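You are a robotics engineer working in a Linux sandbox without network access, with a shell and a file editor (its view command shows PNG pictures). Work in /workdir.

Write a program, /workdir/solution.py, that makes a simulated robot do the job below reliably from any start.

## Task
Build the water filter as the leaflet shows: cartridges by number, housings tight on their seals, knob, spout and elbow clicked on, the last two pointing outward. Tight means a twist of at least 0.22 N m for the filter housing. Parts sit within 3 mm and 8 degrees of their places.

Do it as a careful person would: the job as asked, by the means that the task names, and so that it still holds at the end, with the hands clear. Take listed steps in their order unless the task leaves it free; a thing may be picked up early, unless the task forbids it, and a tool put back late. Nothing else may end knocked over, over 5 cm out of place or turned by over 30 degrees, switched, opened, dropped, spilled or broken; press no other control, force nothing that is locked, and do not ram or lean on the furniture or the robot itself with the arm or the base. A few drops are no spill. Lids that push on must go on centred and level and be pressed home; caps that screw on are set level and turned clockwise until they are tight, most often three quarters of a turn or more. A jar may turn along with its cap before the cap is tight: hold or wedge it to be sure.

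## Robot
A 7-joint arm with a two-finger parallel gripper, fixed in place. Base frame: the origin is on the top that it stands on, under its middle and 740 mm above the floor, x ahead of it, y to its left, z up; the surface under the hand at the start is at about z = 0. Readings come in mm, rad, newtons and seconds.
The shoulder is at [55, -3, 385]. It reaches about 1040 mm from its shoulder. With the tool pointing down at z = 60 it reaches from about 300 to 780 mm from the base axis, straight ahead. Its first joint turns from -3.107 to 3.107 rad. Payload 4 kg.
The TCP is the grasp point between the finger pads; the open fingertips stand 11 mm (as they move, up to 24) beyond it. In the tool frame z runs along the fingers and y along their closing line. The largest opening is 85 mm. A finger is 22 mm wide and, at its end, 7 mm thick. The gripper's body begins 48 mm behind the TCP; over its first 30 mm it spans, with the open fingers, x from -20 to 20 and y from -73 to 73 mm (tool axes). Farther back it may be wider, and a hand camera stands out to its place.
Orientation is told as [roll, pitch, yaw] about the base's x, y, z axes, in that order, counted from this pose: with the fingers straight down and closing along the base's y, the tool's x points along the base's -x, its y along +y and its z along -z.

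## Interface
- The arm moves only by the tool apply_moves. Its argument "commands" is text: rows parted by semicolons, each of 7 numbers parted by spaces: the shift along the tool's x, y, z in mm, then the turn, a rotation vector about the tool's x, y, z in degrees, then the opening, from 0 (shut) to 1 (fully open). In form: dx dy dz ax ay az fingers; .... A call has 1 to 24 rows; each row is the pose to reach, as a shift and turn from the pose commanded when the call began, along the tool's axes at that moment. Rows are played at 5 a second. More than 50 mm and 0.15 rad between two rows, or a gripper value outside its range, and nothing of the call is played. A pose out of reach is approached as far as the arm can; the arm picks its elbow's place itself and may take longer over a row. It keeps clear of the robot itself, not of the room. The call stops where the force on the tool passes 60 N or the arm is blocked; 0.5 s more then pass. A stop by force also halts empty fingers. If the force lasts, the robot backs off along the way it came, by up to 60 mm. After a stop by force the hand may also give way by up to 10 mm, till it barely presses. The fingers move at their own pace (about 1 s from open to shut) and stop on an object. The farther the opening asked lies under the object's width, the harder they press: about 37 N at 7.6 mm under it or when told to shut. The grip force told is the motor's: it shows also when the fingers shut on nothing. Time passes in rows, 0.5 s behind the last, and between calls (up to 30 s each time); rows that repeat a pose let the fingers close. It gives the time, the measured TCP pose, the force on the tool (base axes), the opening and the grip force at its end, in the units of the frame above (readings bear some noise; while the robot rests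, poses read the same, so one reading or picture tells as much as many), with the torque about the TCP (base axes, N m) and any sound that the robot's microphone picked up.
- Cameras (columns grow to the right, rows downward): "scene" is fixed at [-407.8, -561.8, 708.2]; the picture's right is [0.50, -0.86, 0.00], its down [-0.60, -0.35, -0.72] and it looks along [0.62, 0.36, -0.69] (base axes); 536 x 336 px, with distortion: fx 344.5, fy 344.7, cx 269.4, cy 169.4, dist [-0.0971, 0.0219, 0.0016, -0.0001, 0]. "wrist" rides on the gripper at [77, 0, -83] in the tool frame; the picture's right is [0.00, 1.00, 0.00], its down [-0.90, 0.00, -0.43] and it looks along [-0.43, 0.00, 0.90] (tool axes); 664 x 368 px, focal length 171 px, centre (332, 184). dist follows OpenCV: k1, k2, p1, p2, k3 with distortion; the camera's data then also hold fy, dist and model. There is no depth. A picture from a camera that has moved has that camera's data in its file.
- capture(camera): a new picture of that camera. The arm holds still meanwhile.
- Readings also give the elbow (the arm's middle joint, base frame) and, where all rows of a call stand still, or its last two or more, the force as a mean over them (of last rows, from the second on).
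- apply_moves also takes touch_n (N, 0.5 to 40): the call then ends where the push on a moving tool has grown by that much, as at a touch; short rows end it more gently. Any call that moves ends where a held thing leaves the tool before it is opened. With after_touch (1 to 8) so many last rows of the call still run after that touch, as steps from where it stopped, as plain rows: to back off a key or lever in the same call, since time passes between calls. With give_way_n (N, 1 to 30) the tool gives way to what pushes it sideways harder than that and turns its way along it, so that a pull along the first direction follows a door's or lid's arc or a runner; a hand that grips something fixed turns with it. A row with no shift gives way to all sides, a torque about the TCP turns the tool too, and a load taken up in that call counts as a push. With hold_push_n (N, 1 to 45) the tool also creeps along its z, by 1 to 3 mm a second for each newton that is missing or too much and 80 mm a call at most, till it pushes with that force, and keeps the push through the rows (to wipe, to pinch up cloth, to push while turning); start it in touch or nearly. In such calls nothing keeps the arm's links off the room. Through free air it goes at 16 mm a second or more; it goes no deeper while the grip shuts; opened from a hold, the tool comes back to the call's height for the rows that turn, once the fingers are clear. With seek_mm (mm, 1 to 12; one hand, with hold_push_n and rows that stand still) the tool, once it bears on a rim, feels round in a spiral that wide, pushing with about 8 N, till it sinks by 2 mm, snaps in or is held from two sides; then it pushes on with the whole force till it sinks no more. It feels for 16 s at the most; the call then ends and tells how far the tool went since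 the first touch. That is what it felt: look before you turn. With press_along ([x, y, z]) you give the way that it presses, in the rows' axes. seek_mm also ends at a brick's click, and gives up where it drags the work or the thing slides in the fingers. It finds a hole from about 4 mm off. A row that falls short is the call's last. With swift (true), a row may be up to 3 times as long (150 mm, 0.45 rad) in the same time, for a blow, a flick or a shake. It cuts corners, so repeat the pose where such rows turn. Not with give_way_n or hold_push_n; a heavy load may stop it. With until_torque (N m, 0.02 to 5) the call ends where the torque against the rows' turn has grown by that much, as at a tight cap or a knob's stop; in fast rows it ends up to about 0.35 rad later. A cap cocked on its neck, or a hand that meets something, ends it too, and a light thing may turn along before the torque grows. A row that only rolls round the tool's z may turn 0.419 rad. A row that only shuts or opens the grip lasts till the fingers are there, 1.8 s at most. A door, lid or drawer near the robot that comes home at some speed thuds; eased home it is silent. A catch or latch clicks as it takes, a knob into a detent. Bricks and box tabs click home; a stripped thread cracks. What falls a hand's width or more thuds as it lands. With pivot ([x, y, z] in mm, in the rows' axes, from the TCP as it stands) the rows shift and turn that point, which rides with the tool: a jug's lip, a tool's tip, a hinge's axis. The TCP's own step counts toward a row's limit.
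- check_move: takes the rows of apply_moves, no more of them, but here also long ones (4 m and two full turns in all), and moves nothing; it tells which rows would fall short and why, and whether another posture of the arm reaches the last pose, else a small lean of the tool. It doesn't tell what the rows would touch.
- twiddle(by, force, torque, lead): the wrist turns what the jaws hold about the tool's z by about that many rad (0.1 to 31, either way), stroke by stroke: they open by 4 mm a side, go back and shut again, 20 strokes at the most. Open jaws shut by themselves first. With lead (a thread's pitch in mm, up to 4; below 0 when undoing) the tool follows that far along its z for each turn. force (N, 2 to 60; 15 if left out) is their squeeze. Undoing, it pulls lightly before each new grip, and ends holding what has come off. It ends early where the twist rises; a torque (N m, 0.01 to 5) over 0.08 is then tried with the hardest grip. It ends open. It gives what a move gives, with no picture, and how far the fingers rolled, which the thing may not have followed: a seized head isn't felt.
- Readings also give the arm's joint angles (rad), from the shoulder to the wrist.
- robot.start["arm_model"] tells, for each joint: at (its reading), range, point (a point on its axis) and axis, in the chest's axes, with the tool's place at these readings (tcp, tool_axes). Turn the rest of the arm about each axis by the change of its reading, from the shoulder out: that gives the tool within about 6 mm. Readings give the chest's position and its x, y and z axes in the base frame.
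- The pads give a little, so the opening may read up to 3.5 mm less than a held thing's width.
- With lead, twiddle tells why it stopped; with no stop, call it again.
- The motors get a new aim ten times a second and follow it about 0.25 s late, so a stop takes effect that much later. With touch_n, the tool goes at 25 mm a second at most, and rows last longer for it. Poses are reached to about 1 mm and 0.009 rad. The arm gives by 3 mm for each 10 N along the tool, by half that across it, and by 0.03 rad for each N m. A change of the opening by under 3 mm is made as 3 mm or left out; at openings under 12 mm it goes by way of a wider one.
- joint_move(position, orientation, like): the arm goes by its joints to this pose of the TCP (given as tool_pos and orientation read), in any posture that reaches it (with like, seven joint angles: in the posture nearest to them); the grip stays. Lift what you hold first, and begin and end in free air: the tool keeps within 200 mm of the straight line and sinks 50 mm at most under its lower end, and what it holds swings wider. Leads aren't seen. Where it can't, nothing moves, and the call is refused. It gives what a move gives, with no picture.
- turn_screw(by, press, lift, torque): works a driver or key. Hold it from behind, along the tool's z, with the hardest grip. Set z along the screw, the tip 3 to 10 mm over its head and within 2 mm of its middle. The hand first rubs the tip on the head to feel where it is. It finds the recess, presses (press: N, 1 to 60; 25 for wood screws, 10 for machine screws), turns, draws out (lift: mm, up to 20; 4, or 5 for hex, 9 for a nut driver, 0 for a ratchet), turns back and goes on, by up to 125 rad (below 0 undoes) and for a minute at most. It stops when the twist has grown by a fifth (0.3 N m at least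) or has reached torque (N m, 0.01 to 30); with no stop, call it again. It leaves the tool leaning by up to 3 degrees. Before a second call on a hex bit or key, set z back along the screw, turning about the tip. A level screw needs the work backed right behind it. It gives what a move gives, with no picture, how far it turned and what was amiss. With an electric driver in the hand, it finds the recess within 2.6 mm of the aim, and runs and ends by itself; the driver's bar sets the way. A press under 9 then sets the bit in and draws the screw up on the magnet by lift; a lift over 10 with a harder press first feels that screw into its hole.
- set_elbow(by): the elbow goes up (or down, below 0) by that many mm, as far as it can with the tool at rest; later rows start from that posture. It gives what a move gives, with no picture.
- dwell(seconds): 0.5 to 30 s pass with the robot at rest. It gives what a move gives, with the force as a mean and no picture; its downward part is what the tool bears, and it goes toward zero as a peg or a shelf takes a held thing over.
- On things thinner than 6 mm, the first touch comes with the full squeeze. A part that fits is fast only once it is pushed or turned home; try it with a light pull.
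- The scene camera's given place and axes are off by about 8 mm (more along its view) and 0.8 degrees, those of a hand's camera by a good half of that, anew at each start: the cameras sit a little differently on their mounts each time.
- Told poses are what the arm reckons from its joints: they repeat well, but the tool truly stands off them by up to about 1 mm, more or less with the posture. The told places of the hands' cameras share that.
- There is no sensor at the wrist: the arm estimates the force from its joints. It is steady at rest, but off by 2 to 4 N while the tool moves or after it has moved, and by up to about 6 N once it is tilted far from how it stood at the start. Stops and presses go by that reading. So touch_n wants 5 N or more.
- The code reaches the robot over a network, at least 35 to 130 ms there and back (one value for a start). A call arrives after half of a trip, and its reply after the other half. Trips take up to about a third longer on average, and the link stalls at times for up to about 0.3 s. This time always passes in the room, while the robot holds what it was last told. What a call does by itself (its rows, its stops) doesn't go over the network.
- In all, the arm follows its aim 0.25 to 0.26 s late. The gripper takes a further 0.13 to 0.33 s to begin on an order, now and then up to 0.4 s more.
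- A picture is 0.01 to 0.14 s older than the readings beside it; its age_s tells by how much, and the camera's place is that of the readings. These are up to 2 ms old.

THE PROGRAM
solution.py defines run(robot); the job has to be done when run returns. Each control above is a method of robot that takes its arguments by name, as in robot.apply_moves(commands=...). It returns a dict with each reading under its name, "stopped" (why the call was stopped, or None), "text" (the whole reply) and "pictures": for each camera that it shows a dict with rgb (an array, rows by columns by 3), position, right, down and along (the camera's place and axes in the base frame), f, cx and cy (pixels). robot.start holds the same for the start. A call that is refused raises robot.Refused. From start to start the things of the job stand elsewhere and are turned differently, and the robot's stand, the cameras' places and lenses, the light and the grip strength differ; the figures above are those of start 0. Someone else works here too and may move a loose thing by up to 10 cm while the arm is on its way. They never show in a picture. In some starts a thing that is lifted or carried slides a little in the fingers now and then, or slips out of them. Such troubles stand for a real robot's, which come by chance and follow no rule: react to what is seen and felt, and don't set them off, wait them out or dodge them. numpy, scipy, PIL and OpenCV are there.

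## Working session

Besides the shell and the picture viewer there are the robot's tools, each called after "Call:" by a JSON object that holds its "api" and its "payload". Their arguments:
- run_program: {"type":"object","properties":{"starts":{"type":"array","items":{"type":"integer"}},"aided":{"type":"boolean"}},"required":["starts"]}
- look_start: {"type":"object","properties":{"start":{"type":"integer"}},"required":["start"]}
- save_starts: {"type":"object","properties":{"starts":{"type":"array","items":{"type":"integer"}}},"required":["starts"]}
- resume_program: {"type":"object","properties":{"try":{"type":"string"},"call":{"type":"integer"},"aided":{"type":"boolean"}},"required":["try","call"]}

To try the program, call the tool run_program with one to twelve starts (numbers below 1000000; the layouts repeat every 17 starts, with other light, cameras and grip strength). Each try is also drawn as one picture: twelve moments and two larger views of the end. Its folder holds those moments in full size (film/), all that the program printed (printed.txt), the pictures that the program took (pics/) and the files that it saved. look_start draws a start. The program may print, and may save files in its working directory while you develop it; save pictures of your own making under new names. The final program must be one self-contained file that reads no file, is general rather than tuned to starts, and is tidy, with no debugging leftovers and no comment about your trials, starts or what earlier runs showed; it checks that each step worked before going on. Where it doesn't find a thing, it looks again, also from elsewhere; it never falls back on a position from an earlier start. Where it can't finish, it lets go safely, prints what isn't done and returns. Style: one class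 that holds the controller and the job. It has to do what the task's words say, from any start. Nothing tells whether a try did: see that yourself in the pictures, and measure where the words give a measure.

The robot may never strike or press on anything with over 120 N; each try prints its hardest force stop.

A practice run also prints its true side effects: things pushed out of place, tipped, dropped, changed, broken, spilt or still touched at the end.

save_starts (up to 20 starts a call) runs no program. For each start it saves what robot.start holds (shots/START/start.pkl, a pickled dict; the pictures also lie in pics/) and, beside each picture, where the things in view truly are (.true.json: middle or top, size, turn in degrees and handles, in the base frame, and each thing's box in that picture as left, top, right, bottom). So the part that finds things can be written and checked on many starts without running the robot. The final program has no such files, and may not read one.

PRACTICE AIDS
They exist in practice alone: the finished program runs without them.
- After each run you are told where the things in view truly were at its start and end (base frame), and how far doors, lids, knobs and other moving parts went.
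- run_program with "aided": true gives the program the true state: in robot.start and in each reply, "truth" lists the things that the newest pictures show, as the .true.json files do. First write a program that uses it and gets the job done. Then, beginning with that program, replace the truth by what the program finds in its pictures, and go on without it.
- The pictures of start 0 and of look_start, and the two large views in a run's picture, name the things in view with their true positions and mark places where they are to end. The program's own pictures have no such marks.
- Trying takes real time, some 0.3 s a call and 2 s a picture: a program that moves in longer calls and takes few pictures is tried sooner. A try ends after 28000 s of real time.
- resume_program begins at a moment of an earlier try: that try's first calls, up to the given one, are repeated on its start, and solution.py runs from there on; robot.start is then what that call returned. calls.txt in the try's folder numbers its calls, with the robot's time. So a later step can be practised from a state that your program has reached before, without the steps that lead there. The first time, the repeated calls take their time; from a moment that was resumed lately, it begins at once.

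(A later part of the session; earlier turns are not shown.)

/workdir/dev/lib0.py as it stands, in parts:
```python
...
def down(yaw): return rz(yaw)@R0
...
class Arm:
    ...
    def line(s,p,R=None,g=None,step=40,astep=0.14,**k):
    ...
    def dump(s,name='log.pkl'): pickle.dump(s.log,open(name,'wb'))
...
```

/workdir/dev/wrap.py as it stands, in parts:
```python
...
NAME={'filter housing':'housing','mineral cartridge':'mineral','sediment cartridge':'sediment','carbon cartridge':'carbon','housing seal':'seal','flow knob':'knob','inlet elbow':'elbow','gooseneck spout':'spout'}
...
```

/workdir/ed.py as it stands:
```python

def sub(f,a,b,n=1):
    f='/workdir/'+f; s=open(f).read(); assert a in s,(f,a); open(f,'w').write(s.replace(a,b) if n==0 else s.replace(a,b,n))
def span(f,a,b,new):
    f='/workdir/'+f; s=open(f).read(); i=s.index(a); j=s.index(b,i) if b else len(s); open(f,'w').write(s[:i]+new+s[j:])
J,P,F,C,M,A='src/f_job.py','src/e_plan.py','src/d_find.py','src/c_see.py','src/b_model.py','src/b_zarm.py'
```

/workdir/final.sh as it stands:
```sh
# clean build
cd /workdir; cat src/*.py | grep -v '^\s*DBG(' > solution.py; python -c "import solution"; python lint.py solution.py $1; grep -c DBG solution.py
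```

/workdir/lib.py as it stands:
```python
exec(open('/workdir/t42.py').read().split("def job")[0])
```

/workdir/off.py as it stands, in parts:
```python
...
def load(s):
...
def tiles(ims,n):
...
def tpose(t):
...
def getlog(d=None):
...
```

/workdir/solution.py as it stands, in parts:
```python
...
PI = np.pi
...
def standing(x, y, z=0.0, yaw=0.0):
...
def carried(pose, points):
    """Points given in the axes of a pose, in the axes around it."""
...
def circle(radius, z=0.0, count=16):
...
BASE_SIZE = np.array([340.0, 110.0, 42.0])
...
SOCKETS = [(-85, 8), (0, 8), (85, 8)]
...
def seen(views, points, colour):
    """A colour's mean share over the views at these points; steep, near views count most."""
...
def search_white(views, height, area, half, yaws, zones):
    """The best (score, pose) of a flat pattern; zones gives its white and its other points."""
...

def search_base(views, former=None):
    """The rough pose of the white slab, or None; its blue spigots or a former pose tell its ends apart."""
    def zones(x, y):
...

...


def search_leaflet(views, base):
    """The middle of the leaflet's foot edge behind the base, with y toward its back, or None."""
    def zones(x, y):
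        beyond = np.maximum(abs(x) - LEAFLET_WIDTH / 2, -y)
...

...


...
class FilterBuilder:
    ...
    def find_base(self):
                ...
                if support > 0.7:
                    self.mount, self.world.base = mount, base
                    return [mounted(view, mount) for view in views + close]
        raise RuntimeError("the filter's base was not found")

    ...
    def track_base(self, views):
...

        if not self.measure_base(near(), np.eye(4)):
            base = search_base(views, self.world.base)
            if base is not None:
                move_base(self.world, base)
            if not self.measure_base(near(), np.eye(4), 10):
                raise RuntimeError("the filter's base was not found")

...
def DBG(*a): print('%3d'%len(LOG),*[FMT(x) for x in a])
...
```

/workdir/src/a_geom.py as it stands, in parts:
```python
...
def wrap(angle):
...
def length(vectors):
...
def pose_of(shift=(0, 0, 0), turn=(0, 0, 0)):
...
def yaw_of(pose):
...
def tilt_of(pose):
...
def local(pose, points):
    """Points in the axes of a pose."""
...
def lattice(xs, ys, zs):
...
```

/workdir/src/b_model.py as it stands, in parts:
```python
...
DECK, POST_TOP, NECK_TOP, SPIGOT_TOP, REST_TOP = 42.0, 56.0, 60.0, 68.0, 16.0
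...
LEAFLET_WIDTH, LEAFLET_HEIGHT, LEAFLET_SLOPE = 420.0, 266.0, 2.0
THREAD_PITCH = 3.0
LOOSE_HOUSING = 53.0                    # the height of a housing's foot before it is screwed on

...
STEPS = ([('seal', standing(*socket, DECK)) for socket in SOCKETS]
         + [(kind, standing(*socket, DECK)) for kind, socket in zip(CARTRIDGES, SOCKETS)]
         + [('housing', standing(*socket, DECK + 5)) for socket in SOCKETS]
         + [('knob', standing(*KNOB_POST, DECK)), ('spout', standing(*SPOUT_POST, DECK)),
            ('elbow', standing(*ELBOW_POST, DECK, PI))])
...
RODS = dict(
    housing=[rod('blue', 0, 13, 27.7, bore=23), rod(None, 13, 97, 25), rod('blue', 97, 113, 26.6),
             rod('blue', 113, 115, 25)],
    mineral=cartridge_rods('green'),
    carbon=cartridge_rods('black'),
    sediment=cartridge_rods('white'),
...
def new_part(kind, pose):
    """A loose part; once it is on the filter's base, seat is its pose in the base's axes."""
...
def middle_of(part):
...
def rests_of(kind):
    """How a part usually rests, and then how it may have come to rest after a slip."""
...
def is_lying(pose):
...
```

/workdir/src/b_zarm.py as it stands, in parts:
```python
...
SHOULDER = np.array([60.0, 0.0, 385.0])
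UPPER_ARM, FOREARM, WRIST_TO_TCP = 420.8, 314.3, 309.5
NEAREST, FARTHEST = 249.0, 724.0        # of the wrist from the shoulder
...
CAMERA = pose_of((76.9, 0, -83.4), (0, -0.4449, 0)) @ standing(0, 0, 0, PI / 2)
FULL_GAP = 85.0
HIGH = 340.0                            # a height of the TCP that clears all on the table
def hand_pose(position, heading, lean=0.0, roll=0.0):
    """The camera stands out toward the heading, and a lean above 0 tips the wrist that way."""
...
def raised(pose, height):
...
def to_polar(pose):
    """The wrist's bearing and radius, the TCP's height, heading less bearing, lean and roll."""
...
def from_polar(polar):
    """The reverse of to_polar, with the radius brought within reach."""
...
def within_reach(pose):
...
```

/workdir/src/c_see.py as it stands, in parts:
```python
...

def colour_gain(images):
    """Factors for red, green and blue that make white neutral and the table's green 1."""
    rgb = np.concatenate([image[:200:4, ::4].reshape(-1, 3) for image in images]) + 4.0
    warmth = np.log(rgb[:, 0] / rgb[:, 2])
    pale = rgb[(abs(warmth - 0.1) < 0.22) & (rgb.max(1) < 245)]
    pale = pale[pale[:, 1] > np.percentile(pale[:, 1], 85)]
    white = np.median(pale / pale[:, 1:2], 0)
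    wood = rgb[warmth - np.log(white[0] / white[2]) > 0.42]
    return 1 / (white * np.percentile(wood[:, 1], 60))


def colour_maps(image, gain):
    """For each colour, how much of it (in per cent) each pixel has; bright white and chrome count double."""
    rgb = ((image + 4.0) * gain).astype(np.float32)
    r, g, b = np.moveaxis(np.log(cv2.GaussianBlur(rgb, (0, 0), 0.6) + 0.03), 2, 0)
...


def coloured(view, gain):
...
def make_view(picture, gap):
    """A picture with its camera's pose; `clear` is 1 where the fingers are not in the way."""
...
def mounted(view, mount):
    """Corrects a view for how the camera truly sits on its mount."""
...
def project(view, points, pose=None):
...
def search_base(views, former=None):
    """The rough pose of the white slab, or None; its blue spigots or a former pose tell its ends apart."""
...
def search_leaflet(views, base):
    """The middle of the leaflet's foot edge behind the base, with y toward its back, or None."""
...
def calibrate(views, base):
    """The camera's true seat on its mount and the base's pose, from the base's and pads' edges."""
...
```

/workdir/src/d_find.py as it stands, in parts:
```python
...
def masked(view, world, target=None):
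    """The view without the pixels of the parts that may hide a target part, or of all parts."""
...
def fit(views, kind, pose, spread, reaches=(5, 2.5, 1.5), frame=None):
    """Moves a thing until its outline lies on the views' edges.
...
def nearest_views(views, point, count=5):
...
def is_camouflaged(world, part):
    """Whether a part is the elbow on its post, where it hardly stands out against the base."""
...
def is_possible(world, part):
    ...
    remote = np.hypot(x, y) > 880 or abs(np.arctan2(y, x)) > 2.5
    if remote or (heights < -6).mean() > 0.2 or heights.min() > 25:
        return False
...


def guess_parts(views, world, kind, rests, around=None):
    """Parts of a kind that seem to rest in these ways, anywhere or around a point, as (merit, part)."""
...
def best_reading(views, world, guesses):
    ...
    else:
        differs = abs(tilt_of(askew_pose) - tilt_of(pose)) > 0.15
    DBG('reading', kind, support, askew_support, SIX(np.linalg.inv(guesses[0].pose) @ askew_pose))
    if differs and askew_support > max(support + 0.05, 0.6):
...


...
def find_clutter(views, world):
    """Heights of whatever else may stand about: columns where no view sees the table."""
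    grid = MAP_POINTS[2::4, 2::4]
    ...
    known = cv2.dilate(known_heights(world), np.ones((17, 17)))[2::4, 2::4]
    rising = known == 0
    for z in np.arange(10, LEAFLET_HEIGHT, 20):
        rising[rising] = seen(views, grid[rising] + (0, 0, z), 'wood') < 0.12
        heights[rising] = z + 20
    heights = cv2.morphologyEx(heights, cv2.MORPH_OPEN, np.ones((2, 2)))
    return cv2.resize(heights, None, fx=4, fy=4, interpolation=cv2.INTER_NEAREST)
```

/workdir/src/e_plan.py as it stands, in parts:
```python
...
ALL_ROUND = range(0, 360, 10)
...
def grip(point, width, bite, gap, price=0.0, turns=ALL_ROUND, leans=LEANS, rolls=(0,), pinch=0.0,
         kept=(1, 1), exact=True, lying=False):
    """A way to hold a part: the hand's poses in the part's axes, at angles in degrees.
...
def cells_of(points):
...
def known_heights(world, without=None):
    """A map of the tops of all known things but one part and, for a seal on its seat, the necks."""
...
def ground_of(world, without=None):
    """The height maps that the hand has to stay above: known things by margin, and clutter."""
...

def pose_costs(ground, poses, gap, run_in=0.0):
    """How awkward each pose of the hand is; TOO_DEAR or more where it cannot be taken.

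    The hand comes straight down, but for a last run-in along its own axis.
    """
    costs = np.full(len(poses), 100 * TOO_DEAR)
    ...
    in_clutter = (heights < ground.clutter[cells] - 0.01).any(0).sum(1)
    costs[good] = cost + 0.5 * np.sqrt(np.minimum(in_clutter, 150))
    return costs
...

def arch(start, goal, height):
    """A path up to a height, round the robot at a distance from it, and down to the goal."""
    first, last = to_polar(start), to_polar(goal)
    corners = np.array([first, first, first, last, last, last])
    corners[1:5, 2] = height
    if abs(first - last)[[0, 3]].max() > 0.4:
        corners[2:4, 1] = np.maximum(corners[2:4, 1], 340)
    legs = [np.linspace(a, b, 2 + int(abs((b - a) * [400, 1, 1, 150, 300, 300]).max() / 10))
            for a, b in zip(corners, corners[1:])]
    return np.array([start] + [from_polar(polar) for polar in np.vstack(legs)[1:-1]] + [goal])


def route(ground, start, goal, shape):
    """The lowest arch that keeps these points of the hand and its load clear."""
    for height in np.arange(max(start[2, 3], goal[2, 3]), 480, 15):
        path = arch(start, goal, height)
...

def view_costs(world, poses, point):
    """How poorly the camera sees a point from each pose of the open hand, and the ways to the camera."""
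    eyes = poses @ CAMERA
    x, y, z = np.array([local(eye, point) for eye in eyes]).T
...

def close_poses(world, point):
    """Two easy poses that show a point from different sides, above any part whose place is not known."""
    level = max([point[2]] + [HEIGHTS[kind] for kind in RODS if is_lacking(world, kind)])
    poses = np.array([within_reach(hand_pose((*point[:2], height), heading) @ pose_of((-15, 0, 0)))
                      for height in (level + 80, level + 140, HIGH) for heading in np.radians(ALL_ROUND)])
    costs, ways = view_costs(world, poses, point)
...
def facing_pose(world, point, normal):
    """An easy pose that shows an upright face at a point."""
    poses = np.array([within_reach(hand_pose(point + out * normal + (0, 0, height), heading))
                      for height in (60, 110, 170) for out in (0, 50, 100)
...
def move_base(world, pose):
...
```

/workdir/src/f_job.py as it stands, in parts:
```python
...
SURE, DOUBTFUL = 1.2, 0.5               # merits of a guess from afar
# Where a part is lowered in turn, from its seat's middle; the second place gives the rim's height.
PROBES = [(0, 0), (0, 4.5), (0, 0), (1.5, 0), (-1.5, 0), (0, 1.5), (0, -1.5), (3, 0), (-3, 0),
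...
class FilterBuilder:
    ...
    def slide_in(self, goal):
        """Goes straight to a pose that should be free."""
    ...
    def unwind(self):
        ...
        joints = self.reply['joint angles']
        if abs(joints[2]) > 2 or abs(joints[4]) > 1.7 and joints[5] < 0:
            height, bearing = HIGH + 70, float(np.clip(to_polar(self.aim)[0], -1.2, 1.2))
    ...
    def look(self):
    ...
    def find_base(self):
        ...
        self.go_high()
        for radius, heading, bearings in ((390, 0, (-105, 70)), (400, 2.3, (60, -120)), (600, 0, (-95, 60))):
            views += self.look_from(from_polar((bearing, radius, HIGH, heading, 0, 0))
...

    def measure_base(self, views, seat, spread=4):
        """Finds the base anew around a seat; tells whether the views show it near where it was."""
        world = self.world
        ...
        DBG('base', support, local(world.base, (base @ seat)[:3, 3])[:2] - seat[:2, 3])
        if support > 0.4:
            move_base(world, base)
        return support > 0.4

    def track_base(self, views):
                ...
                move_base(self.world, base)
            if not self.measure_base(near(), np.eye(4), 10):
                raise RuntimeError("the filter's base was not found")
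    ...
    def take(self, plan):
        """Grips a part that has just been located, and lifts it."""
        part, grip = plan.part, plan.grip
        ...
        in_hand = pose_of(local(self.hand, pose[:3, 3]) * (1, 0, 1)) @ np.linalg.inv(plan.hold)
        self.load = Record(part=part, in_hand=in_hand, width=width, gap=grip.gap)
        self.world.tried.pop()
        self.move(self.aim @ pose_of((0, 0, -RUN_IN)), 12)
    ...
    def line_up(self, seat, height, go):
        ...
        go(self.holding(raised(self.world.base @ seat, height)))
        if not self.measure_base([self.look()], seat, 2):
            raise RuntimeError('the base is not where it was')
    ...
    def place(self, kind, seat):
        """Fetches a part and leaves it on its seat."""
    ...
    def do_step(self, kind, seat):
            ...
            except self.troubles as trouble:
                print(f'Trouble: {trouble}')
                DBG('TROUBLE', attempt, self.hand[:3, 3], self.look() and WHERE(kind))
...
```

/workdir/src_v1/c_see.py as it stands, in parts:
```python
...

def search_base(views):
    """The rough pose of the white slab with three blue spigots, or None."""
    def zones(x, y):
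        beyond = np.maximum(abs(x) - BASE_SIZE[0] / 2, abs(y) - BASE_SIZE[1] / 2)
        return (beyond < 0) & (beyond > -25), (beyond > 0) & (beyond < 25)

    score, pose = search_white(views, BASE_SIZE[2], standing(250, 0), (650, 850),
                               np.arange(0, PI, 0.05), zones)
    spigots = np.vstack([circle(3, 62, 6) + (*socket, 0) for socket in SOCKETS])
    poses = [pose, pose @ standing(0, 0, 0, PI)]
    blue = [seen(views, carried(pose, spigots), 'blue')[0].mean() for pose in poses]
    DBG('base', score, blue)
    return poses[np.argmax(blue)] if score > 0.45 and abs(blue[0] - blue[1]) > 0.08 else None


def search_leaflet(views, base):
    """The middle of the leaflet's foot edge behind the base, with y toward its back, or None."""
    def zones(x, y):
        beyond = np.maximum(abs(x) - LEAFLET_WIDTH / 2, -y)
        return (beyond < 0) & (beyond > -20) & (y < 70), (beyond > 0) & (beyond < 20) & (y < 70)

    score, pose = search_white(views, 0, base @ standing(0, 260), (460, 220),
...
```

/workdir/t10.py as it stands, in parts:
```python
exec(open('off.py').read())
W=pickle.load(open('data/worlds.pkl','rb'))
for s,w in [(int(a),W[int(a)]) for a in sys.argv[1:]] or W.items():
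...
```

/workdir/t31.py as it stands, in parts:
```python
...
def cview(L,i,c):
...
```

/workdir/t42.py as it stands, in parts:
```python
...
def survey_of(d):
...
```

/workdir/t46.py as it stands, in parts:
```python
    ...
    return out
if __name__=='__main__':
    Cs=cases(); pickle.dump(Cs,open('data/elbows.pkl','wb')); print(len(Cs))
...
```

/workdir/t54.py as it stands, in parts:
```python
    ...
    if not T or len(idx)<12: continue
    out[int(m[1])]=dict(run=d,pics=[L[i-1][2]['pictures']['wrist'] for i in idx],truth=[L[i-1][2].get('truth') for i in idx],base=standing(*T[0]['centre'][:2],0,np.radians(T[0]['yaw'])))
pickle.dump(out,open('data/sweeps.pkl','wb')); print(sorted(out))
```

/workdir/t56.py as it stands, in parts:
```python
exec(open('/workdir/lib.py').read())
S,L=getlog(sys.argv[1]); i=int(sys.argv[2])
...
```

```bash
cd /workdir && python - <<'EOF'
exec(open('ed.py').read())
span(C,'def colour_gain(images):','''

def colour_maps''','''def colour_gain(images):
    """Factors for red, green and blue that give the table, the warmest large surface, its own colour."""
    rgb = np.concatenate([cv2.blur(image, (3, 3))[:200:4, ::4].reshape(-1, 3) for image in images]) + 4.0
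    rgb = rgb[rgb[:, 0] > 35]
    warmth = np.log(rgb[:, 0] / rgb[:, 2])
    typical = np.percentile(warmth, 90)
    for _ in range(3):
        wood = abs(warmth - typical) < 0.15
        typical = np.median(warmth[wood])
    return TABLE_COLOUR / (np.median(rgb[wood] / rgb[wood, 1:2], 0) * np.percentile(rgb[wood, 1], 60))
''')
sub(C,'''pictures


def colour_gain''','''pictures

TABLE_COLOUR = np.array([1.293, 1.0, 0.751])


def colour_gain''')
sub(J,"((390, 0, (-105, 70)), (400, 2.3, (60, -120)), (600, 0, (-95, 60))):","((390, 0, (-105, 70)), (400, 2.3, (60, -120)), (450, 1.3, (-95, 60))):")
sub(J,'''    def measure_base(self, views, seat, spread=4):
        """Finds the base anew around a seat; tells whether the views show it near where it was."""''','''    def measure_base(self, views, seat, spread=4, least=0.85):
        """Finds the base anew around a seat; tells whether the least share of its outline shows."""''')
sub(J,'''        if support > 0.4:
            move_base(world, base)
        return support > 0.4''','''        if support > least:
            move_base(world, base)
        return support > least''')
sub(J,"np.eye(4), 10):","np.eye(4), 10, 0.55):")
sub(J,"[self.look()], seat, 2):","[self.look()], seat, 2, 0.5):")
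sub(J,'''        if abs(joints[2]) > 2 or abs(joints[4]) > 1.7 and joints[5] < 0:''','''        wound_up = abs(joints[6] - to_polar(self.aim)[3]) > 4
        if wound_up or abs(joints[2]) > 2 or abs(joints[4]) > 1.7 and joints[5] < 0:''')
sub(J,'''        self.load = Record(part=part, in_hand=in_hand, width=width, gap=grip.gap)
''','''        if part.pose[2, 3] > DECK - 5 and not is_lying(part.pose):
            self.slide_in(raised(self.aim, SPIGOT_TOP - DECK))
        self.load = Record(part=part, in_hand=in_hand, width=width, gap=grip.gap)
''')
sub(J,'''"""Grips a part that has just been located, and lifts it."""''','''"""Grips a part that has just been located, and lifts it; off the base it goes gently straight up."""''')
sub(F,'''        differs = abs(tilt_of(askew_pose) - tilt_of(pose)) > 0.15
''','''        differs = abs(tilt_of(askew_pose) - tilt_of(pose)) > 0.15 and not is_camouflaged(world, level)
''')
sub(F,'''        heights[rising] = z + 20
''','''        heights[rising] = z + 20
    heights[rising] = WALL_HEIGHT
''')
sub(F,'''"""Heights of whatever else may stand about: columns where no view sees the table."""''','''"""Heights of whatever else may stand about, walls too: columns where no view sees the table."""''')
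sub(M,'''THREAD_PITCH = 3.0
''','''WALL_HEIGHT = 1000.0
THREAD_PITCH = 3.0
''')
sub(P,"def pose_costs(ground, poses, gap, run_in=0.0):","def pose_costs(ground, poses, gap, run_in=0.0, caution=0.5):")
sub(P,'''    The hand comes straight down, but for a last run-in along its own axis.
''','''    The hand comes straight down, but for a last run-in along its own axis. Caution is the
    price of entering what may be clutter.
''')
sub(P,"cost + 0.5 * np.sqrt(np.minimum(in_clutter, 150))","cost + caution * np.sqrt(np.minimum(in_clutter, 150))")
span(P,'''    eyes = poses @ CAMERA''','''

def close_poses''','''    ground, eyes = ground_of(world), poses @ CAMERA
    ways = eyes[:, :3, 3] - point
    x, y, z = np.array([local(eye, point) for eye in eyes]).T
    outside = (abs(x) > z) | (y < -0.85 * z) | (y > 0.1 * z)
    sight = point + np.multiply.outer(np.linspace(0.45, 0.9, 8), ways)
    hidden = (sight[..., 2] < ground.known[10.0][cells_of(sight)]).any(0)
    return pose_costs(ground, poses, FULL_GAP, caution=3) + z / 30 + 30 * outside + 12 * hidden, ways
''')
span(P,'''def arch(''','''

def route''','''def arch(start, goal, height):
    """A path up to a height, across to the goal but round the robot at a distance, and down."""
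    first, last = to_polar(start), to_polar(goal)
    nearest = 340 if abs(first - last)[[0, 3]].max() > 0.4 else min(first[1], last[1], 340)
    corners = np.array([first, first, first, last, last, last])
    corners[1:5, 2] = height
    corners[2:4, 1] = np.maximum(corners[2:4, 1], nearest)
    legs = [np.linspace(a, b, 2 + int(abs((b - a) * [400, 1, 1, 150, 300, 300]).max() / 10))
            for a, b in zip(corners, corners[1:])]
    sweep = np.linspace(-1, 1, len(legs[2])) * min(abs(first - last)[0] / 2, 1.2)
    chord = np.cos(sweep[0]) / np.cos(sweep) / np.linspace(*1 / corners[2:4, 1], len(sweep))
    legs[2][:, 1] = np.maximum(chord, nearest)
    return np.array([start] + [from_polar(polar) for polar in np.vstack(legs)[1:-1]] + [goal])
''')
EOF
./final.sh all
cat > t57.py <<'EOF'
exec(open('/workdir/lib.py').read())
D=pickle.load(open('data/sweeps.pkl','rb'))
CAST=np.exp(eval(sys.argv[1])) if len(sys.argv)>1 else np.ones(3)
def vw(p): return make_view({**p,'rgb':np.clip(cv2.imdecode(p['rgb'],1)*CAST,0,255).astype(np.uint8)},85)
def job(s):
    d=D[s]; n=int([l for l in open(d['run']+'/o.txt') if ' sure ' in l or 'Trouble' in l][0].split()[0].replace('Trouble:','0'))
    V=[vw(p) for p in d['pics'][:24]]
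    g=colour_gain([v.image for v in V[:6]]); V=[coloured(v,g) for v in V]
    b=search_base(V[:6])
    if b is None: return f'{s} NO BASE'
    o='%d base %.0f'%(s,length((b-d['base'])[:2,3]))+(' FLIP' if b[:2,0]@d['base'][:2,0]<0 else '')
    if n==0: return o
    m,b,sup=calibrate(nearest_views(V[:6],b[:3,3],3)+V[6:12],b); V=[mounted(v,m) for v in V]
    w=Record(base=b,leaflet=None,rest=None,parts=[],clutter=None,field=None,tried=[]); w.leaflet=search_leaflet(V,b)
    o+=' %.2f %s'%(sup,'' if w.leaflet is not None else 'NOLEAF')
    T={(t['name'],round(t['centre'][0]/8),round(t['centre'][1]/8)):t for tt in d['truth'][:24] for t in tt if t['name'] in NAME}; T=[tpose(t) for t in T.values()]
    for kind in RODS:
        P=[p for k,p in T if k==kind]; G=guess_parts(V,w,kind,rests_of(kind)[:1]); dist=lambda q:min(length((q.pose-p)[:2,3]) for p in P)
        real=min(max([m for m,q in G if length((q.pose-p)[:2,3])<12]+[0]) for p in P); false=max([m for m,q in G if dist(q)>30]+[0])
        if real<1.15 or false>1.05: o+=' %s %.2f/%.2f'%(kind,real,false)
        w.parts+=[new_part(kind,p) for p in P]
    w.clutter=find_clutter(V,w)
    if len(sys.argv)==1: pickle.dump(w,open(f'data/w{s}.pkl','wb'))
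    return o
if __name__=='__main__':
    cv2.setNumThreads(1)
    with mp.Pool(4) as p: print('\n'.join(p.map(job,sorted(s for s in D if s>200)[::int((sys.argv+[1,1])[2])])))
EOF
time python t57.py
```

```text
long 1319 111
0
201 base 1 0.99  spout 1.00/0.57
202 base 4 0.99 
203 base 3 0.99 
204 base 8 0.98 
205 base 5 0.99 
206 base 5 0.99  spout 0.83/0.57
207 base 8 0.99  spout 0.99/0.59
208 base 1 0.99 
209 base 8 0.99  sediment 1.05/0.40
210 base 8 0.96 
211 base 4 0.99 
212 base 6 0.99 
213 base 6 1.00 
214 base 4 FLIP 0.64 NOLEAF housing 0.00/0.00 mineral 0.00/0.00 carbon 0.00/0.00 sediment 0.00/0.45 seal 0.00/0.47 knob 0.00/0.53 elbow 0.00/0.87
215 base 4 0.98 
216 base 8 0.96 
217 base 0 0.99 
229 base 2 0.99  sediment 1.10/0.26
230 base 3 1.00 
231 base 3 0.99 
232 base 8 0.99  knob 1.10/0.74
233 base 1 0.99 
234 base 6 0.99 
235 base 3 0.99  spout 1.06/0.58
236 base 3 0.99 
237 base 6
238 base 6 0.99  sediment 1.07/0.35
239 base 4 0.99  knob 1.14/0.61
240 base 3 0.99  spout 1.12/0.58
241 base 4 0.99  spout 1.04/0.60
242 base 7 0.99 
243 base 4 0.99 
244 base 5
245 base 4 0.98 
real	3m57.034s
user	7m28.901s
sys	0m5.310s
```

```bash
cd /workdir && python - <<'EOF'
exec(open('ed.py').read())
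span(C,'def search_base(','''

def search_leaflet''','''def search_base(views):
    """The rough pose of the white slab, either way round, or None."""
    def zones(x, y):
        beyond = np.maximum(abs(x) - BASE_SIZE[0] / 2, abs(y) - BASE_SIZE[1] / 2)
        return (beyond < 0) & (beyond > -25), (beyond > 0) & (beyond < 25)

    score, pose = search_white(views, BASE_SIZE[2], standing(250, 0), (650, 850),
                               np.arange(0, PI, 0.05), zones)
    DBG('slab', score)
    return pose if score > 0.35 else None


def both_ways(pose):
    return pose, pose @ standing(0, 0, 0, PI)


def spigots_shown(views, base):
    """How blue the places of the spigots are; they stand off the base's middle line."""
    spigots = np.vstack([circle(3, 62, 6) + (*socket, 0) for socket in SOCKETS])
    return seen(views, carried(base, spigots), 'blue').mean()
''')
sub(J,'''                    self.mount, self.world.base = mount, base
                    return [mounted(view, mount) for view in views + close]''','''                    views = [mounted(view, mount) for view in views + close]
                    self.mount = mount
                    self.world.base = max(both_ways(base), key=partial(spigots_shown, close))
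                    return views''')
sub(J,'''            base = search_base(views, self.world.base)
            if base is not None:
                move_base(self.world, base)
''','''            base, heading = search_base(views), self.world.base[:3, 0]
            if base is not None:
                move_base(self.world, max(both_ways(base), key=lambda pose: pose[:3, 0] @ heading))
''')
sub('t57.py',"+(' FLIP' if b[:2,0]@d['base'][:2,0]<0 else '')","")
sub('t57.py',"    w=Record(base=b,","    o+=' %s'%np.sort([spigots_shown(V[6:12],p) for p in both_ways(b)]); b=max(both_ways(b),key=partial(spigots_shown,V[6:12])); o+=' FLIP' if b[:2,0]@d['base'][:2,0]<0 else ''\n    w=Record(base=b,")
sub('t57.py',"if s>200)","if s>200 and s not in (214,237))")
EOF
./final.sh all; sed -n 1323p solution.py; python - <<'EOF'
exec(open('/workdir/lib.py').read())
print(pickle.load(open('data/sweeps.pkl','rb'))[214]['run'])
ch=lambda c:np.array([np.log(c[0]/c[2]),np.log(c[0]*c[2]/c[1]**2),c[1]])
for s in range(1000,1020):
    S=pickle.load(open(f'/workdir/shots/{s}/start.pkl','rb')); print(s,ch(1/colour_gain([S['pictures']['wrist']['rgb']])),end='; ')
EOF
echo; python t57.py "(0.0,0.2,0.24)" 3; python t57.py "(-0.2,-0.3,-0.4)" 3
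```

```text
long 1324 111
0
        self.go_high()
runs/041_start214
1000 [  0.09  -0.05 131.  ]; 1001 [ 0.17 -0.03 99.  ]; 1002 [  0.18  -0.02 126.  ]; 1003 [  0.06  -0.05 113.  ]; 1004 [  0.11  -0.06 160.  ]; 1005 [ 0.08  0.03 82.  ]; 1006 [  0.18  -0.01 100.  ]; 1007 [  0.02  -0.01 121.  ]; 1008 [  0.1   -0.05 117.  ]; 1009 [ 0.2  -0.02 87.  ]; 1010 [ 0.04 -0.01 99.  ]; 1011 [ 0.18 -0.02 87.  ]; 1012 [  0.09  -0.03 113.  ]; 1013 [  0.16  -0.05 111.  ]; 1014 [ 0.08 -0.01 98.  ]; 1015 [  0.07  -0.04 117.  ]; 1016 [  0.04  -0.02 114.2 ]; 1017 [  0.08   0.   117.  ]; 1018 [  0.08  -0.05 107.  ]; 1019 [  0.07  -0.03 114.  ]; 
201 base 1 [0.   0.99] 0.99  spout 1.03/0.61
204 base 3 [0. 1.] 0.99 
207 base 8 [0.   0.99] 0.99  spout 0.96/0.54
210 base 8 [0.   0.99] 0.98 
213 base 6 [0.   0.99] 1.00 
217 base 0 [0.   0.99] 0.99 
231 base 3 [0.   0.97] 0.99 
234 base 6 [0.   0.97] 0.99 
238 base 6 [0.   0.99] 0.99  sediment 1.05/0.36
241 base 4 [0.   0.98] 0.99  spout 1.06/0.61
244 base 10
201 base 1 [0.   0.99] 0.99  spout 1.01/0.57
204 base 8 [0. 1.] 0.98 
207 base 8 [0.   0.99] 0.99  spout 1.00/0.59
210 base 8 [0.   0.99] 0.97 
213 base 6 [0.   0.99] 1.00 
217 base 0 [0.   0.99] 0.99 
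231 base 3 [0.   0.96] 0.99 
234 base 6 [0.   0.97] 0.99 
238 base 6 [0.   0.98] 0.99  sediment 1.07/0.35
241 base 4 [0.   0.98] 0.99  spout 1.05/0.61
244 base 5
```

```bash
cd /workdir && cat > t58.py <<'EOF'
exec(open('/workdir/lib.py').read())
D=pickle.load(open('data/sweeps.pkl','rb'))
def vw(p): return make_view({**p,'rgb':cv2.imdecode(p['rgb'],1)},85)
def zones(x, y):
    beyond = np.maximum(abs(x) - BASE_SIZE[0] / 2, abs(y) - BASE_SIZE[1] / 2)
    return (beyond < 0) & (beyond > -25), (beyond > 0) & (beyond < 25)
def sc(V): return search_white(V, BASE_SIZE[2], standing(250, 0), (650, 850), np.arange(0, PI, 0.05), zones)
o=[]
for s in list(range(229,246))+[214]:
    d=D[s]; V=[vw(p) for p in d['pics'][:6]]; g=colour_gain([v.image for v in V]); V=[coloured(v,g) for v in V]
    a=sc(V)[0]
    for v in V: cv2.fillConvexPoly(v.maps['white'],cv2.convexHull(project(v,carried(d['base'],lattice((-180,180),(-65,65),(0,42)).reshape(-1,3))).astype(np.int32)),0)
    o.append('%d %.2f/%.2f'%(s,a,sc(V)[0]))
print(*o)
S,L=getlog('043_start232'); c=S['cases'][0]
V=[cview(L,j,c) for j in range(380,409) if L[j-1][0]=='capture'][-12:]
s,b=sc(V); b=max(both_ways(b),key=lambda p:p[:3,0]@c['base'][:3,0])
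w=Record(base=b,parts=[Record(kind=k,pose=b@seat,seat=seat) for k,seat in STEPS[:-1]])
b2,sup=fit([masked(v,w) for v in nearest_views(V,b[:3,3])],'base',b,(10,10,0,0,0,.05),(8,4,2,1.5),b)
print(s,b[:2,3],b2[:2,3],np.degrees(yaw_of(b2)),sup)
for s in list(range(229,237))+list(range(238,244))+[245]:
    w=pickle.load(open(f'data/w{s}.pkl','rb')); o=[]
    for p in w.parts:
        if p.kind in('knob','elbow','spout','sediment'): o.append(p.kind[:3]+str([int(q[2,3]-middle_of(p)[2]) for q in close_poses(w,middle_of(p))]))
    for k,seat in STEPS:
        p=[p for p in w.parts if p.kind==k and p.seat is None][0]; p.pose,p.seat=w.base@seat,seat
        if k in('seal','elbow'): o.append(k[:3].upper()+str([(int(q[2,3]-middle_of(p)[2]),int(np.degrees(wrap(yaw_of(q)-yaw_of(p.pose))))) for q in close_poses(w,middle_of(p))]))
    print(s,''.join(o).replace(' ',''))
EOF
python t58.py
```

```text
229 0.72/0.37 230 0.82/0.33 231 0.78/0.33 232 0.70/0.43 233 0.79/0.36 234 0.73/0.40 235 0.70/0.38 236 0.80/0.35 237 0.71/0.41 238 0.64/0.40 239 0.71/0.39 240 0.71/0.33 241 0.75/0.42 242 0.76/0.41 243 0.73/0.36 244 0.71/0.34 245 0.77/0.35 214 0.54/0.41
0.5902762 [ 156. -226.] [ 156.89 -223.7 ] -137.68010889791233 0.988929889298893
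229 sed[79,140]kno[80,80]elb[322,322]spo[140,140]SEA[(80,154),(80,-55)]SEA[(80,94),(80,-25)]SEA[(80,84),(80,-35)]ELB[(140,4),(140,124)]
230 sed[79,79]kno[80,80]elb[80,80]spo[140,140]SEA[(80,-154),(80,85)]SEA[(80,-164),(80,75)]SEA[(80,-174),(80,65)]ELB[(80,-144),(140,-24)]
231 sed[80,80]kno[80,80]elb[80,80]spo[140,140]SEA[(80,-135),(80,104)]SEA[(80,-145),(80,94)]SEA[(80,-155),(80,84)]ELB[(140,44),(140,-75)]
232 sed[79,79]kno[80,80]elb[80,80]spo[140,140]SEA[(80,-149),(80,-39)]SEA[(80,160),(80,-29)]SEA[(80,-9),(80,110)]ELB[(80,140),(140,20)]
233 sed[79,79]kno[80,80]elb[80,80]spo[274,274]SEA[(80,95),(80,-144)]SEA[(80,85),(80,-154)]SEA[(80,-164),(80,75)]ELB[(140,-84),(140,35)]
234 sed[79,79]kno[80,80]elb[322,322]spo[140,140]SEA[(80,93),(80,-26)]SEA[(80,83),(80,-36)]SEA[(80,73),(80,-46)]ELB[(140,-36),(140,103)]
235 sed[79,79]kno[80,80]elb[80,80]spo[274,274]SEA[(80,-160),(80,79)]SEA[(80,-170),(80,69)]SEA[(80,179),(80,59)]ELB[(80,-140),(140,-20)]
236 sed[79,79]kno[80,80]elb[80,80]spo[140,140]SEA[(80,-154),(80,85)]SEA[(80,-164),(80,75)]SEA[(80,-174),(80,65)]ELB[(140,35),(140,-84)]
238 sed[80,80]kno[80,140]elb[80,80]spo[140,140]SEA[(140,-139),(295,-19)]SEA[(80,150),(80,-49)]SEA[(80,-19),(80,100)]ELB[(280,30),(280,150)]
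239 sed[79,79]kno[80,140]elb[80,140]spo[140,140]SEA[(80,108),(80,-11)]SEA[(80,98),(80,-21)]SEA[(80,88),(80,-31)]ELB[(80,-141),(140,-21)]
240 sed[79,79]kno[80,80]elb[80,80]spo[274,274]SEA[(80,-156),(80,83)]SEA[(80,-166),(80,73)]SEA[(80,-176),(80,63)]ELB[(140,23),(140,-96)]
241 sed[79,79]kno[80,80]elb[322,322]spo[80,140]SEA[(80,107),(80,-12)]SEA[(80,97),(80,-22)]SEA[(80,97),(80,-22)]ELB[(140,-92),(140,147)]
242 sed[79,79]kno[80,80]elb[140,140]spo[140,140]SEA[(80,89),(80,-30)]SEA[(80,89),(80,-30)]SEA[(80,79),(80,-40)]ELB[(79,139),(140,-30)]
243 sed[79,79]kno[80,80]elb[80,80]spo[140,140]SEA[(80,13),(80,133)]SEA[(80,-6),(80,113)]SEA[(80,-16),(80,103)]ELB[(140,-16),(140,-156)]
245 sed[80,80]kno[80,80]elb[80,80]spo[274,274]SEA[(80,103),(80,-136)]SEA[(80,-146),(80,93)]SEA[(80,-136),(80,63)]ELB[(140,-76),(140,43)]
```

```bash
cd /workdir && python - <<'EOF'
exec(open('ed.py').read())
sub(C,"return pose if score > 0.35 else None","return pose if score > 0.5 else None")
sub(J,"""        for radius, heading, bearings in ((390, 0, (-105, 70)), (400, 2.3, (60, -120)), (450, 1.3, (-95, 60))):""","""        for radius, heading, bearings in SWEEPS:""")
sub(J,"""# Where a part is lowered in turn""","""# The wrist's radius, the camera's heading and the range of bearings (degrees) in the search for the base.
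SWEEPS = ((390, 0, (-105, 70)), (400, 2.3, (60, -120)), (450, 1.3, (-95, 60)))
# Where a part is lowered in turn""")
EOF
cat > t59.py <<'EOF'
exec(open('/workdir/lib.py').read())
ims=[]
for s in map(int,sys.argv[1:]):
    w=pickle.load(open(f'data/w{s}.pkl','rb')); k=known_heights(w); c=w.clutter
    im=np.zeros(k.shape+(3,),np.uint8); im[...,1]=np.clip(k*1.2+50*(k>4),0,255); im[...,2]=np.clip(c*0.7+50*(c>0),0,255); im[...,0]=255*(c>500)
    ims.append(cv2.resize(im[::-1,::-1],None,fx=.58,fy=.58))
cv2.imwrite('v/a.png',tiles(ims,3))
EOF
python t59.py 238 229 233 232 241 245
```

```text
(no output)
```

View /workdir/v/a.png

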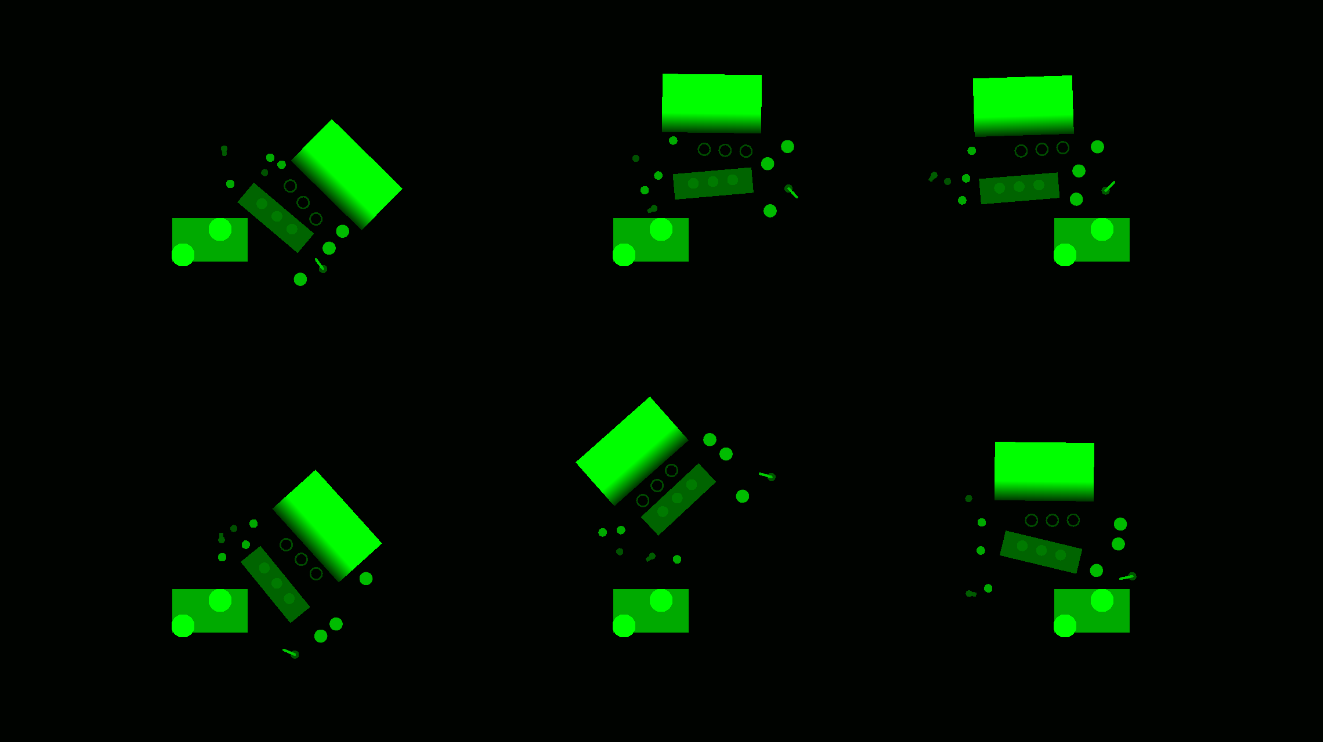

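```bash
cd /workdir && python - <<'EOF'
exec(open('ed.py').read())
sub(F,"    rising = known == 0\n","    rising = known < 5\n")
EOF
cat > t60.py <<'EOF'
exec(open('/workdir/lib.py').read())
def job(s):
    d=sorted(glob.glob(f'runs/04[23]_start{s}'))[-1][5:]; V,w,T=survey_of(d); g=colour_gain([v.image for v in V[:6]]); V=[coloured(v,g) for v in V]
    w.leaflet=search_leaflet(V,w.base); w.parts=[new_part(k,p) for k,p in T]; t=time.process_time(); w.clutter=find_clutter(V,w); pickle.dump(w,open(f'data/w{s}.pkl','wb')); return round(time.process_time()-t,1)
with mp.Pool(4) as p: print(p.map(job,[s for s in range(229,246) if s!=244]))
EOF
python t60.py; python t59.py 238 229 233 232 241 245
```

```text
[0.8, 0.9, 0.9, 0.8, 1.0, 0.8, 0.9, 0.9, 0.8, 0.8, 0.7, 0.8, 0.8, 0.8, 0.8, 0.8]
```

View /workdir/v/a.png

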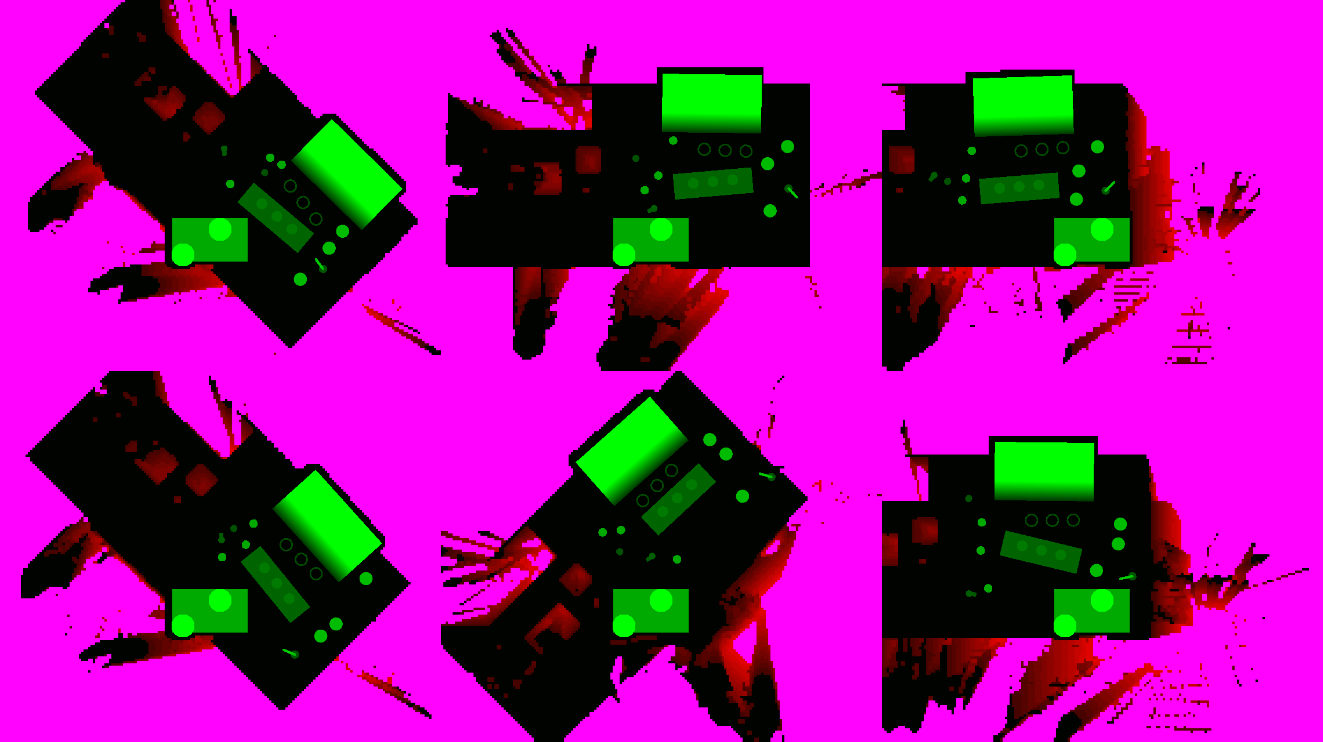

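```bash
cd /workdir && cat > t61.py <<'EOF'
exec(open('/workdir/lib.py').read())
def dbg(w,point):
    g=ground_of(w)
    for h in (point[2]+80,point[2]+140,HIGH):
        poses=np.array([within_reach(hand_pose((*point[:2], h), a) @ pose_of((-15, 0, 0))) for a in np.radians(ALL_ROUND[::3])])
        pc=pose_costs(g,poses,85,caution=3); c=view_costs(w,poses,point)[0]; print(int(h),np.minimum(pc,999).astype(int),(c-pc).astype(int))
for s,k in ((229,'elbow'),(241,'elbow'),(233,'spout')):
    w=pickle.load(open(f'data/w{s}.pkl','rb')); print(s); dbg(w,middle_of([p for p in w.parts if p.kind==k][0]))
w=pickle.load(open(f'data/w238.pkl','rb'))
for k,seat in STEPS:
    p=[p for p in w.parts if p.kind==k and p.seat is None][0]; p.pose,p.seat=w.base@seat,seat
dbg(w,middle_of(p))
EOF
python t61.py
```

```text
229
97 [999 999 999 999 999 999 999 999 999 999 999 999] [49 50 49 18 17  4 33 33 34  4  5 49]
157 [999 999 999 999 999 999 999 999 999 999 999 999] [39 39 38  7  6  6  5  5  6  6  7 38]
340 [999 999 999 999 999 999 999 999 999 999 999 999] [13 13 13 13 13 13 25 25 13 13 13 13]
241
97 [999 999 999 999 999 999 999 999 999 999 999 999] [36 36  6  5  5  5  5  5  5  5  5 36]
157 [999 999 999 999 999 999 999 999 999 999 999 999] [8 8 8 7 7 7 7 7 7 7 7 8]
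340 [  5   5   5   4   4   4 999 999   4   4   5   5] [13 13 13 13 13 13 13 13 13 13 13 13]
233
145 [999 999 999 999 999 999 999 999 999 999 999 999] [36 36  6  5  5  5  5  5  5  5 36 36]
205 [999 999 999 999 999 999 999 999 999 999 999 999] [8 8 7 7 7 7 7 7 7 7 7 8]
340 [  8   8   7   7   6 999 999   6   6   7   8   8] [11 11 11 11 11 11 11 11 11 11 11 11]
139 [999 999 999 999 999 999 999 999 999 999 999 999] [ 6  5  5  5  5  5  5 17  5  6 36 36]
199 [999 999 999 999 999 999 999 999 999 999 999 999] [ 7  7  7  7  7  7  7 19 19  7  7  7]
340 [  4   4   4   3 999 999   3   4   4   4   5   5] [11 11 11 11 11 11 11 11 11 11 11 11]
```

```bash
cd /workdir && python - <<'EOF'
exec(open('ed.py').read())
sub(P,'''def view_costs(''','''def viewpoint(place, heading):
    """An upright pose of the hand, as near to a place as it can be while well within reach."""
    polar = to_polar(hand_pose(place, heading) @ pose_of((-15, 0, 0)))
    wrist_height = place[2] + 65 + WRIST_TO_TCP - SHOULDER[2]
    polar[1] = np.clip(polar[1], NEAREST + 5, np.sqrt(FARTHEST ** 2 - wrist_height ** 2))
    return from_polar(polar)


def view_costs(''')
sub(P,'''    poses = np.array([within_reach(hand_pose((*point[:2], height), heading) @ pose_of((-15, 0, 0)))
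                      for height in (level + 80, level + 140, HIGH) for heading in np.radians(ALL_ROUND)])''','''    poses = np.array([viewpoint((*point[:2], height), heading)
                      for height in (level + 80, level + 140, HIGH) for heading in np.radians(ALL_ROUND)])''')
sub(P,'''[within_reach(hand_pose(point + out * normal + (0, 0, height), heading))''','''[viewpoint(point + out * normal + (0, 0, height), heading)''')
sub(F,'''    if remote or (heights''','''    if world.clutter is not None:
        remote |= world.clutter[cells_of(middle_of(part) + circle(20))].min() == WALL_HEIGHT
    if remote or (heights''')
sub('t10.py',"W=pickle.load(open('data/worlds.pkl','rb'))","W={s:pickle.load(open(f'data/w{s}.pkl','rb')) for s in range(229,246) if s!=244}")
sub('t10.py',"print(s,","print(s,s%17,")
sub('t58.py',"for s in list(range(229,246))+[214]:","for s in []:")
EOF
./final.sh all; python t61.py; python t58.py | tail -15 & python t10.py > /tmp/t10.txt; wait; cat /tmp/t10.txt
```

```text
0
229
97 [999 999 999 999 999 999 999 999 999 999 999 999] [49 50 49 18 17  4 33 33 34  4  5 49]
157 [999 999 999 999 999 999 999 999 999 999 999 999] [39 39 38  7  6  6  5  5  6  6  7 38]
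340 [999 999 999 999 999 999 999 999 999 999 999 999] [13 13 13 13 13 13 25 25 13 13 13 13]
241
97 [999 999 999 999 999 999 999 999 999 999 999 999] [36 36  6  5  5  5  5  5  5  5  5 36]
157 [999 999 999 999 999 999 999 999 999 999 999 999] [8 8 8 7 7 7 7 7 7 7 7 8]
340 [  5   5   5   4   4   4 999 999   4   4   5   5] [13 13 13 13 13 13 13 13 13 13 13 13]
233
145 [999 999 999 999 999 999 999 999 999 999 999 999] [36 36  6  5  5  5  5  5  5  5 36 36]
205 [999 999 999 999 999 999 999 999 999 999 999 999] [8 8 7 7 7 7 7 7 7 7 7 8]
340 [  8   8   7   7   6 999 999   6   6   7   8   8] [11 11 11 11 11 11 11 11 11 11 11 11]
139 [999 999 999 999 999 999 999 999 999 999 999 999] [ 6  5  5  5  5  5  5 17  5  6 36 36]
199 [999 999 999 999 999 999 999 999 999 999 999 999] [ 7  7  7  7  7  7  7 19 19  7  7  7]
340 [  4   4   4   3 999 999   3   4   4   4   5   5] [11 11 11 11 11 11 11 11 11 11 11 11]
229 sed[79,79]spo[140,140]elb[80,80]kno[80,80]SEA[(80,124),(80,-25)]SEA[(80,94),(80,-25)]SEA[(80,84),(80,-35)]ELB[(80,114),(140,-15)]
230 sed[79,79]spo[80,140]elb[80,80]kno[80,80]SEA[(80,-154),(80,85)]SEA[(80,-164),(80,75)]SEA[(80,-174),(80,65)]ELB[(79,-144),(140,-24)]
231 sed[80,80]spo[80,80]elb[80,80]kno[80,80]SEA[(80,-135),(80,104)]SEA[(80,-145),(80,94)]SEA[(80,-155),(80,84)]ELB[(140,44),(140,-75)]
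232 sed[79,79]spo[140,140]elb[80,80]kno[80,80]SEA[(80,170),(80,10)]SEA[(80,0),(80,130)]SEA[(80,-9),(80,110)]ELB[(80,-149),(140,0)]
233 sed[79,79]spo[80,80]elb[80,80]kno[80,80]SEA[(80,95),(80,-144)]SEA[(80,85),(80,-154)]SEA[(80,-164),(80,75)]ELB[(140,-84),(140,35)]
234 sed[79,79]spo[140,140]elb[140,140]kno[80,80]SEA[(80,93),(80,-26)]SEA[(80,83),(80,-36)]SEA[(80,73),(80,-46)]ELB[(140,-76),(140,133)]
235 sed[79,79]spo[80,80]elb[80,80]kno[80,80]SEA[(80,-160),(80,79)]SEA[(80,-170),(80,69)]SEA[(80,179),(80,59)]ELB[(80,-140),(140,-20)]
236 sed[79,79]spo[80,80]elb[80,80]kno[80,80]SEA[(80,-154),(80,85)]SEA[(80,-164),(80,75)]SEA[(80,-174),(80,65)]ELB[(140,35),(140,-84)]
238 sed[80,80]spo[140,140]elb[80,80]kno[80,140]SEA[(80,170),(80,-29)]SEA[(80,-19),(80,120)]SEA[(80,-19),(80,100)]ELB[(79,-39),(79,120)]
239 sed[79,79]spo[140,140]elb[80,80]kno[80,140]SEA[(80,108),(80,-11)]SEA[(80,98),(80,-21)]SEA[(80,88),(80,-31)]ELB[(80,-141),(140,-21)]
240 sed[79,79]spo[80,80]elb[80,80]kno[80,80]SEA[(80,-156),(80,83)]SEA[(80,-166),(80,73)]SEA[(80,-176),(80,63)]ELB[(140,23),(140,-96)]
241 sed[79,79]spo[274,274]elb[80,80]kno[80,80]SEA[(80,107),(80,-12)]SEA[(80,97),(80,-22)]SEA[(80,97),(80,-22)]ELB[(140,-92),(140,147)]
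242 sed[79,79]spo[140,140]elb[80,80]kno[80,80]SEA[(80,89),(80,-30)]SEA[(80,89),(80,-30)]SEA[(80,79),(80,-40)]ELB[(140,-70),(140,139)]
243 sed[79,79]spo[140,140]elb[80,80]kno[80,80]SEA[(80,13),(80,133)]SEA[(80,-6),(80,113)]SEA[(80,-16),(80,103)]ELB[(140,-16),(140,-156)]
245 sed[80,80]spo[80,80]elb[80,80]kno[80,80]SEA[(80,103),(80,-136)]SEA[(80,-146),(80,93)]SEA[(80,-136),(80,63)]ELB[(140,-76),(140,43)]
229 8 carb 6/18,-0@34 spou 4/0,0@8 elbo 44/36,0@43>245 elbo 15/0,12@16 t 10.1
230 9 hous 7/18,-0@55 knob 20/30,0@28 spou 5/-6,0@8 elbo 6/12,0@26 t 9.9
231 10 hous 7/18,0@55 knob 38/-50,-0@28 spou 8/12,-0@8 elbo 6/12,0@26 t 10.1
232 11 spou 3/0,0@8 elbo 7/12,0@26 t 13.0
233 12 hous 7/18,0@55 knob 23/30,0@28 spou 11/18,0@8 elbo 12/0,-12@16 t 9.4
234 13 hous 7/-18,0@55 spou 2/0,0@8 elbo 29/24,-6@16>200 elbo 14/0,12@16 t 9.5
235 14 hous 5/12,0@55 hous 6/12,0@55 knob 6/6,-0@28 spou 19/18,0@8 elbo 5/12,0@26 t 11.0
236 15 hous 7/18,0@55 knob 21/30,0@28 spou 14/12,6@8 elbo 13/-6,0@26>168 elbo 6/12,0@26 t 9.8
237 16 hous 5/12,0@55 spou 2/0,0@8 elbo 7/12,0@26 t 10.6
238 0 seal 9/6,0@6 spou 3/0,0@8 elbo 17/0,0@26>0 elbo 13/6,12@16 t 15.4
239 1 carb 6/18,-0@34 spou 2/0,0@8 elbo 20/24,6@16 t 9.7
240 2 hous 7/18,0@55 knob 7/6,0@28 spou 19/18,0@8 elbo 13/6,12@16 t 10.3
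241 3 spou 8/0,0@8 elbo 19/0,12@16 t 8.7
242 4 spou 1/0,0@8 elbo 19/6,0@26>120 elbo 14/-0,6@16 t 8.9
243 5 carb 7/18,-0@34 spou 3/6,0@8 elbo 15/0,12@16 t 14.8
245 7 hous 11/24,-0@55 knob 33/-42,-0@28 spou 12/18,-0@8 elbo 13/24,0@26 t 9.3
```

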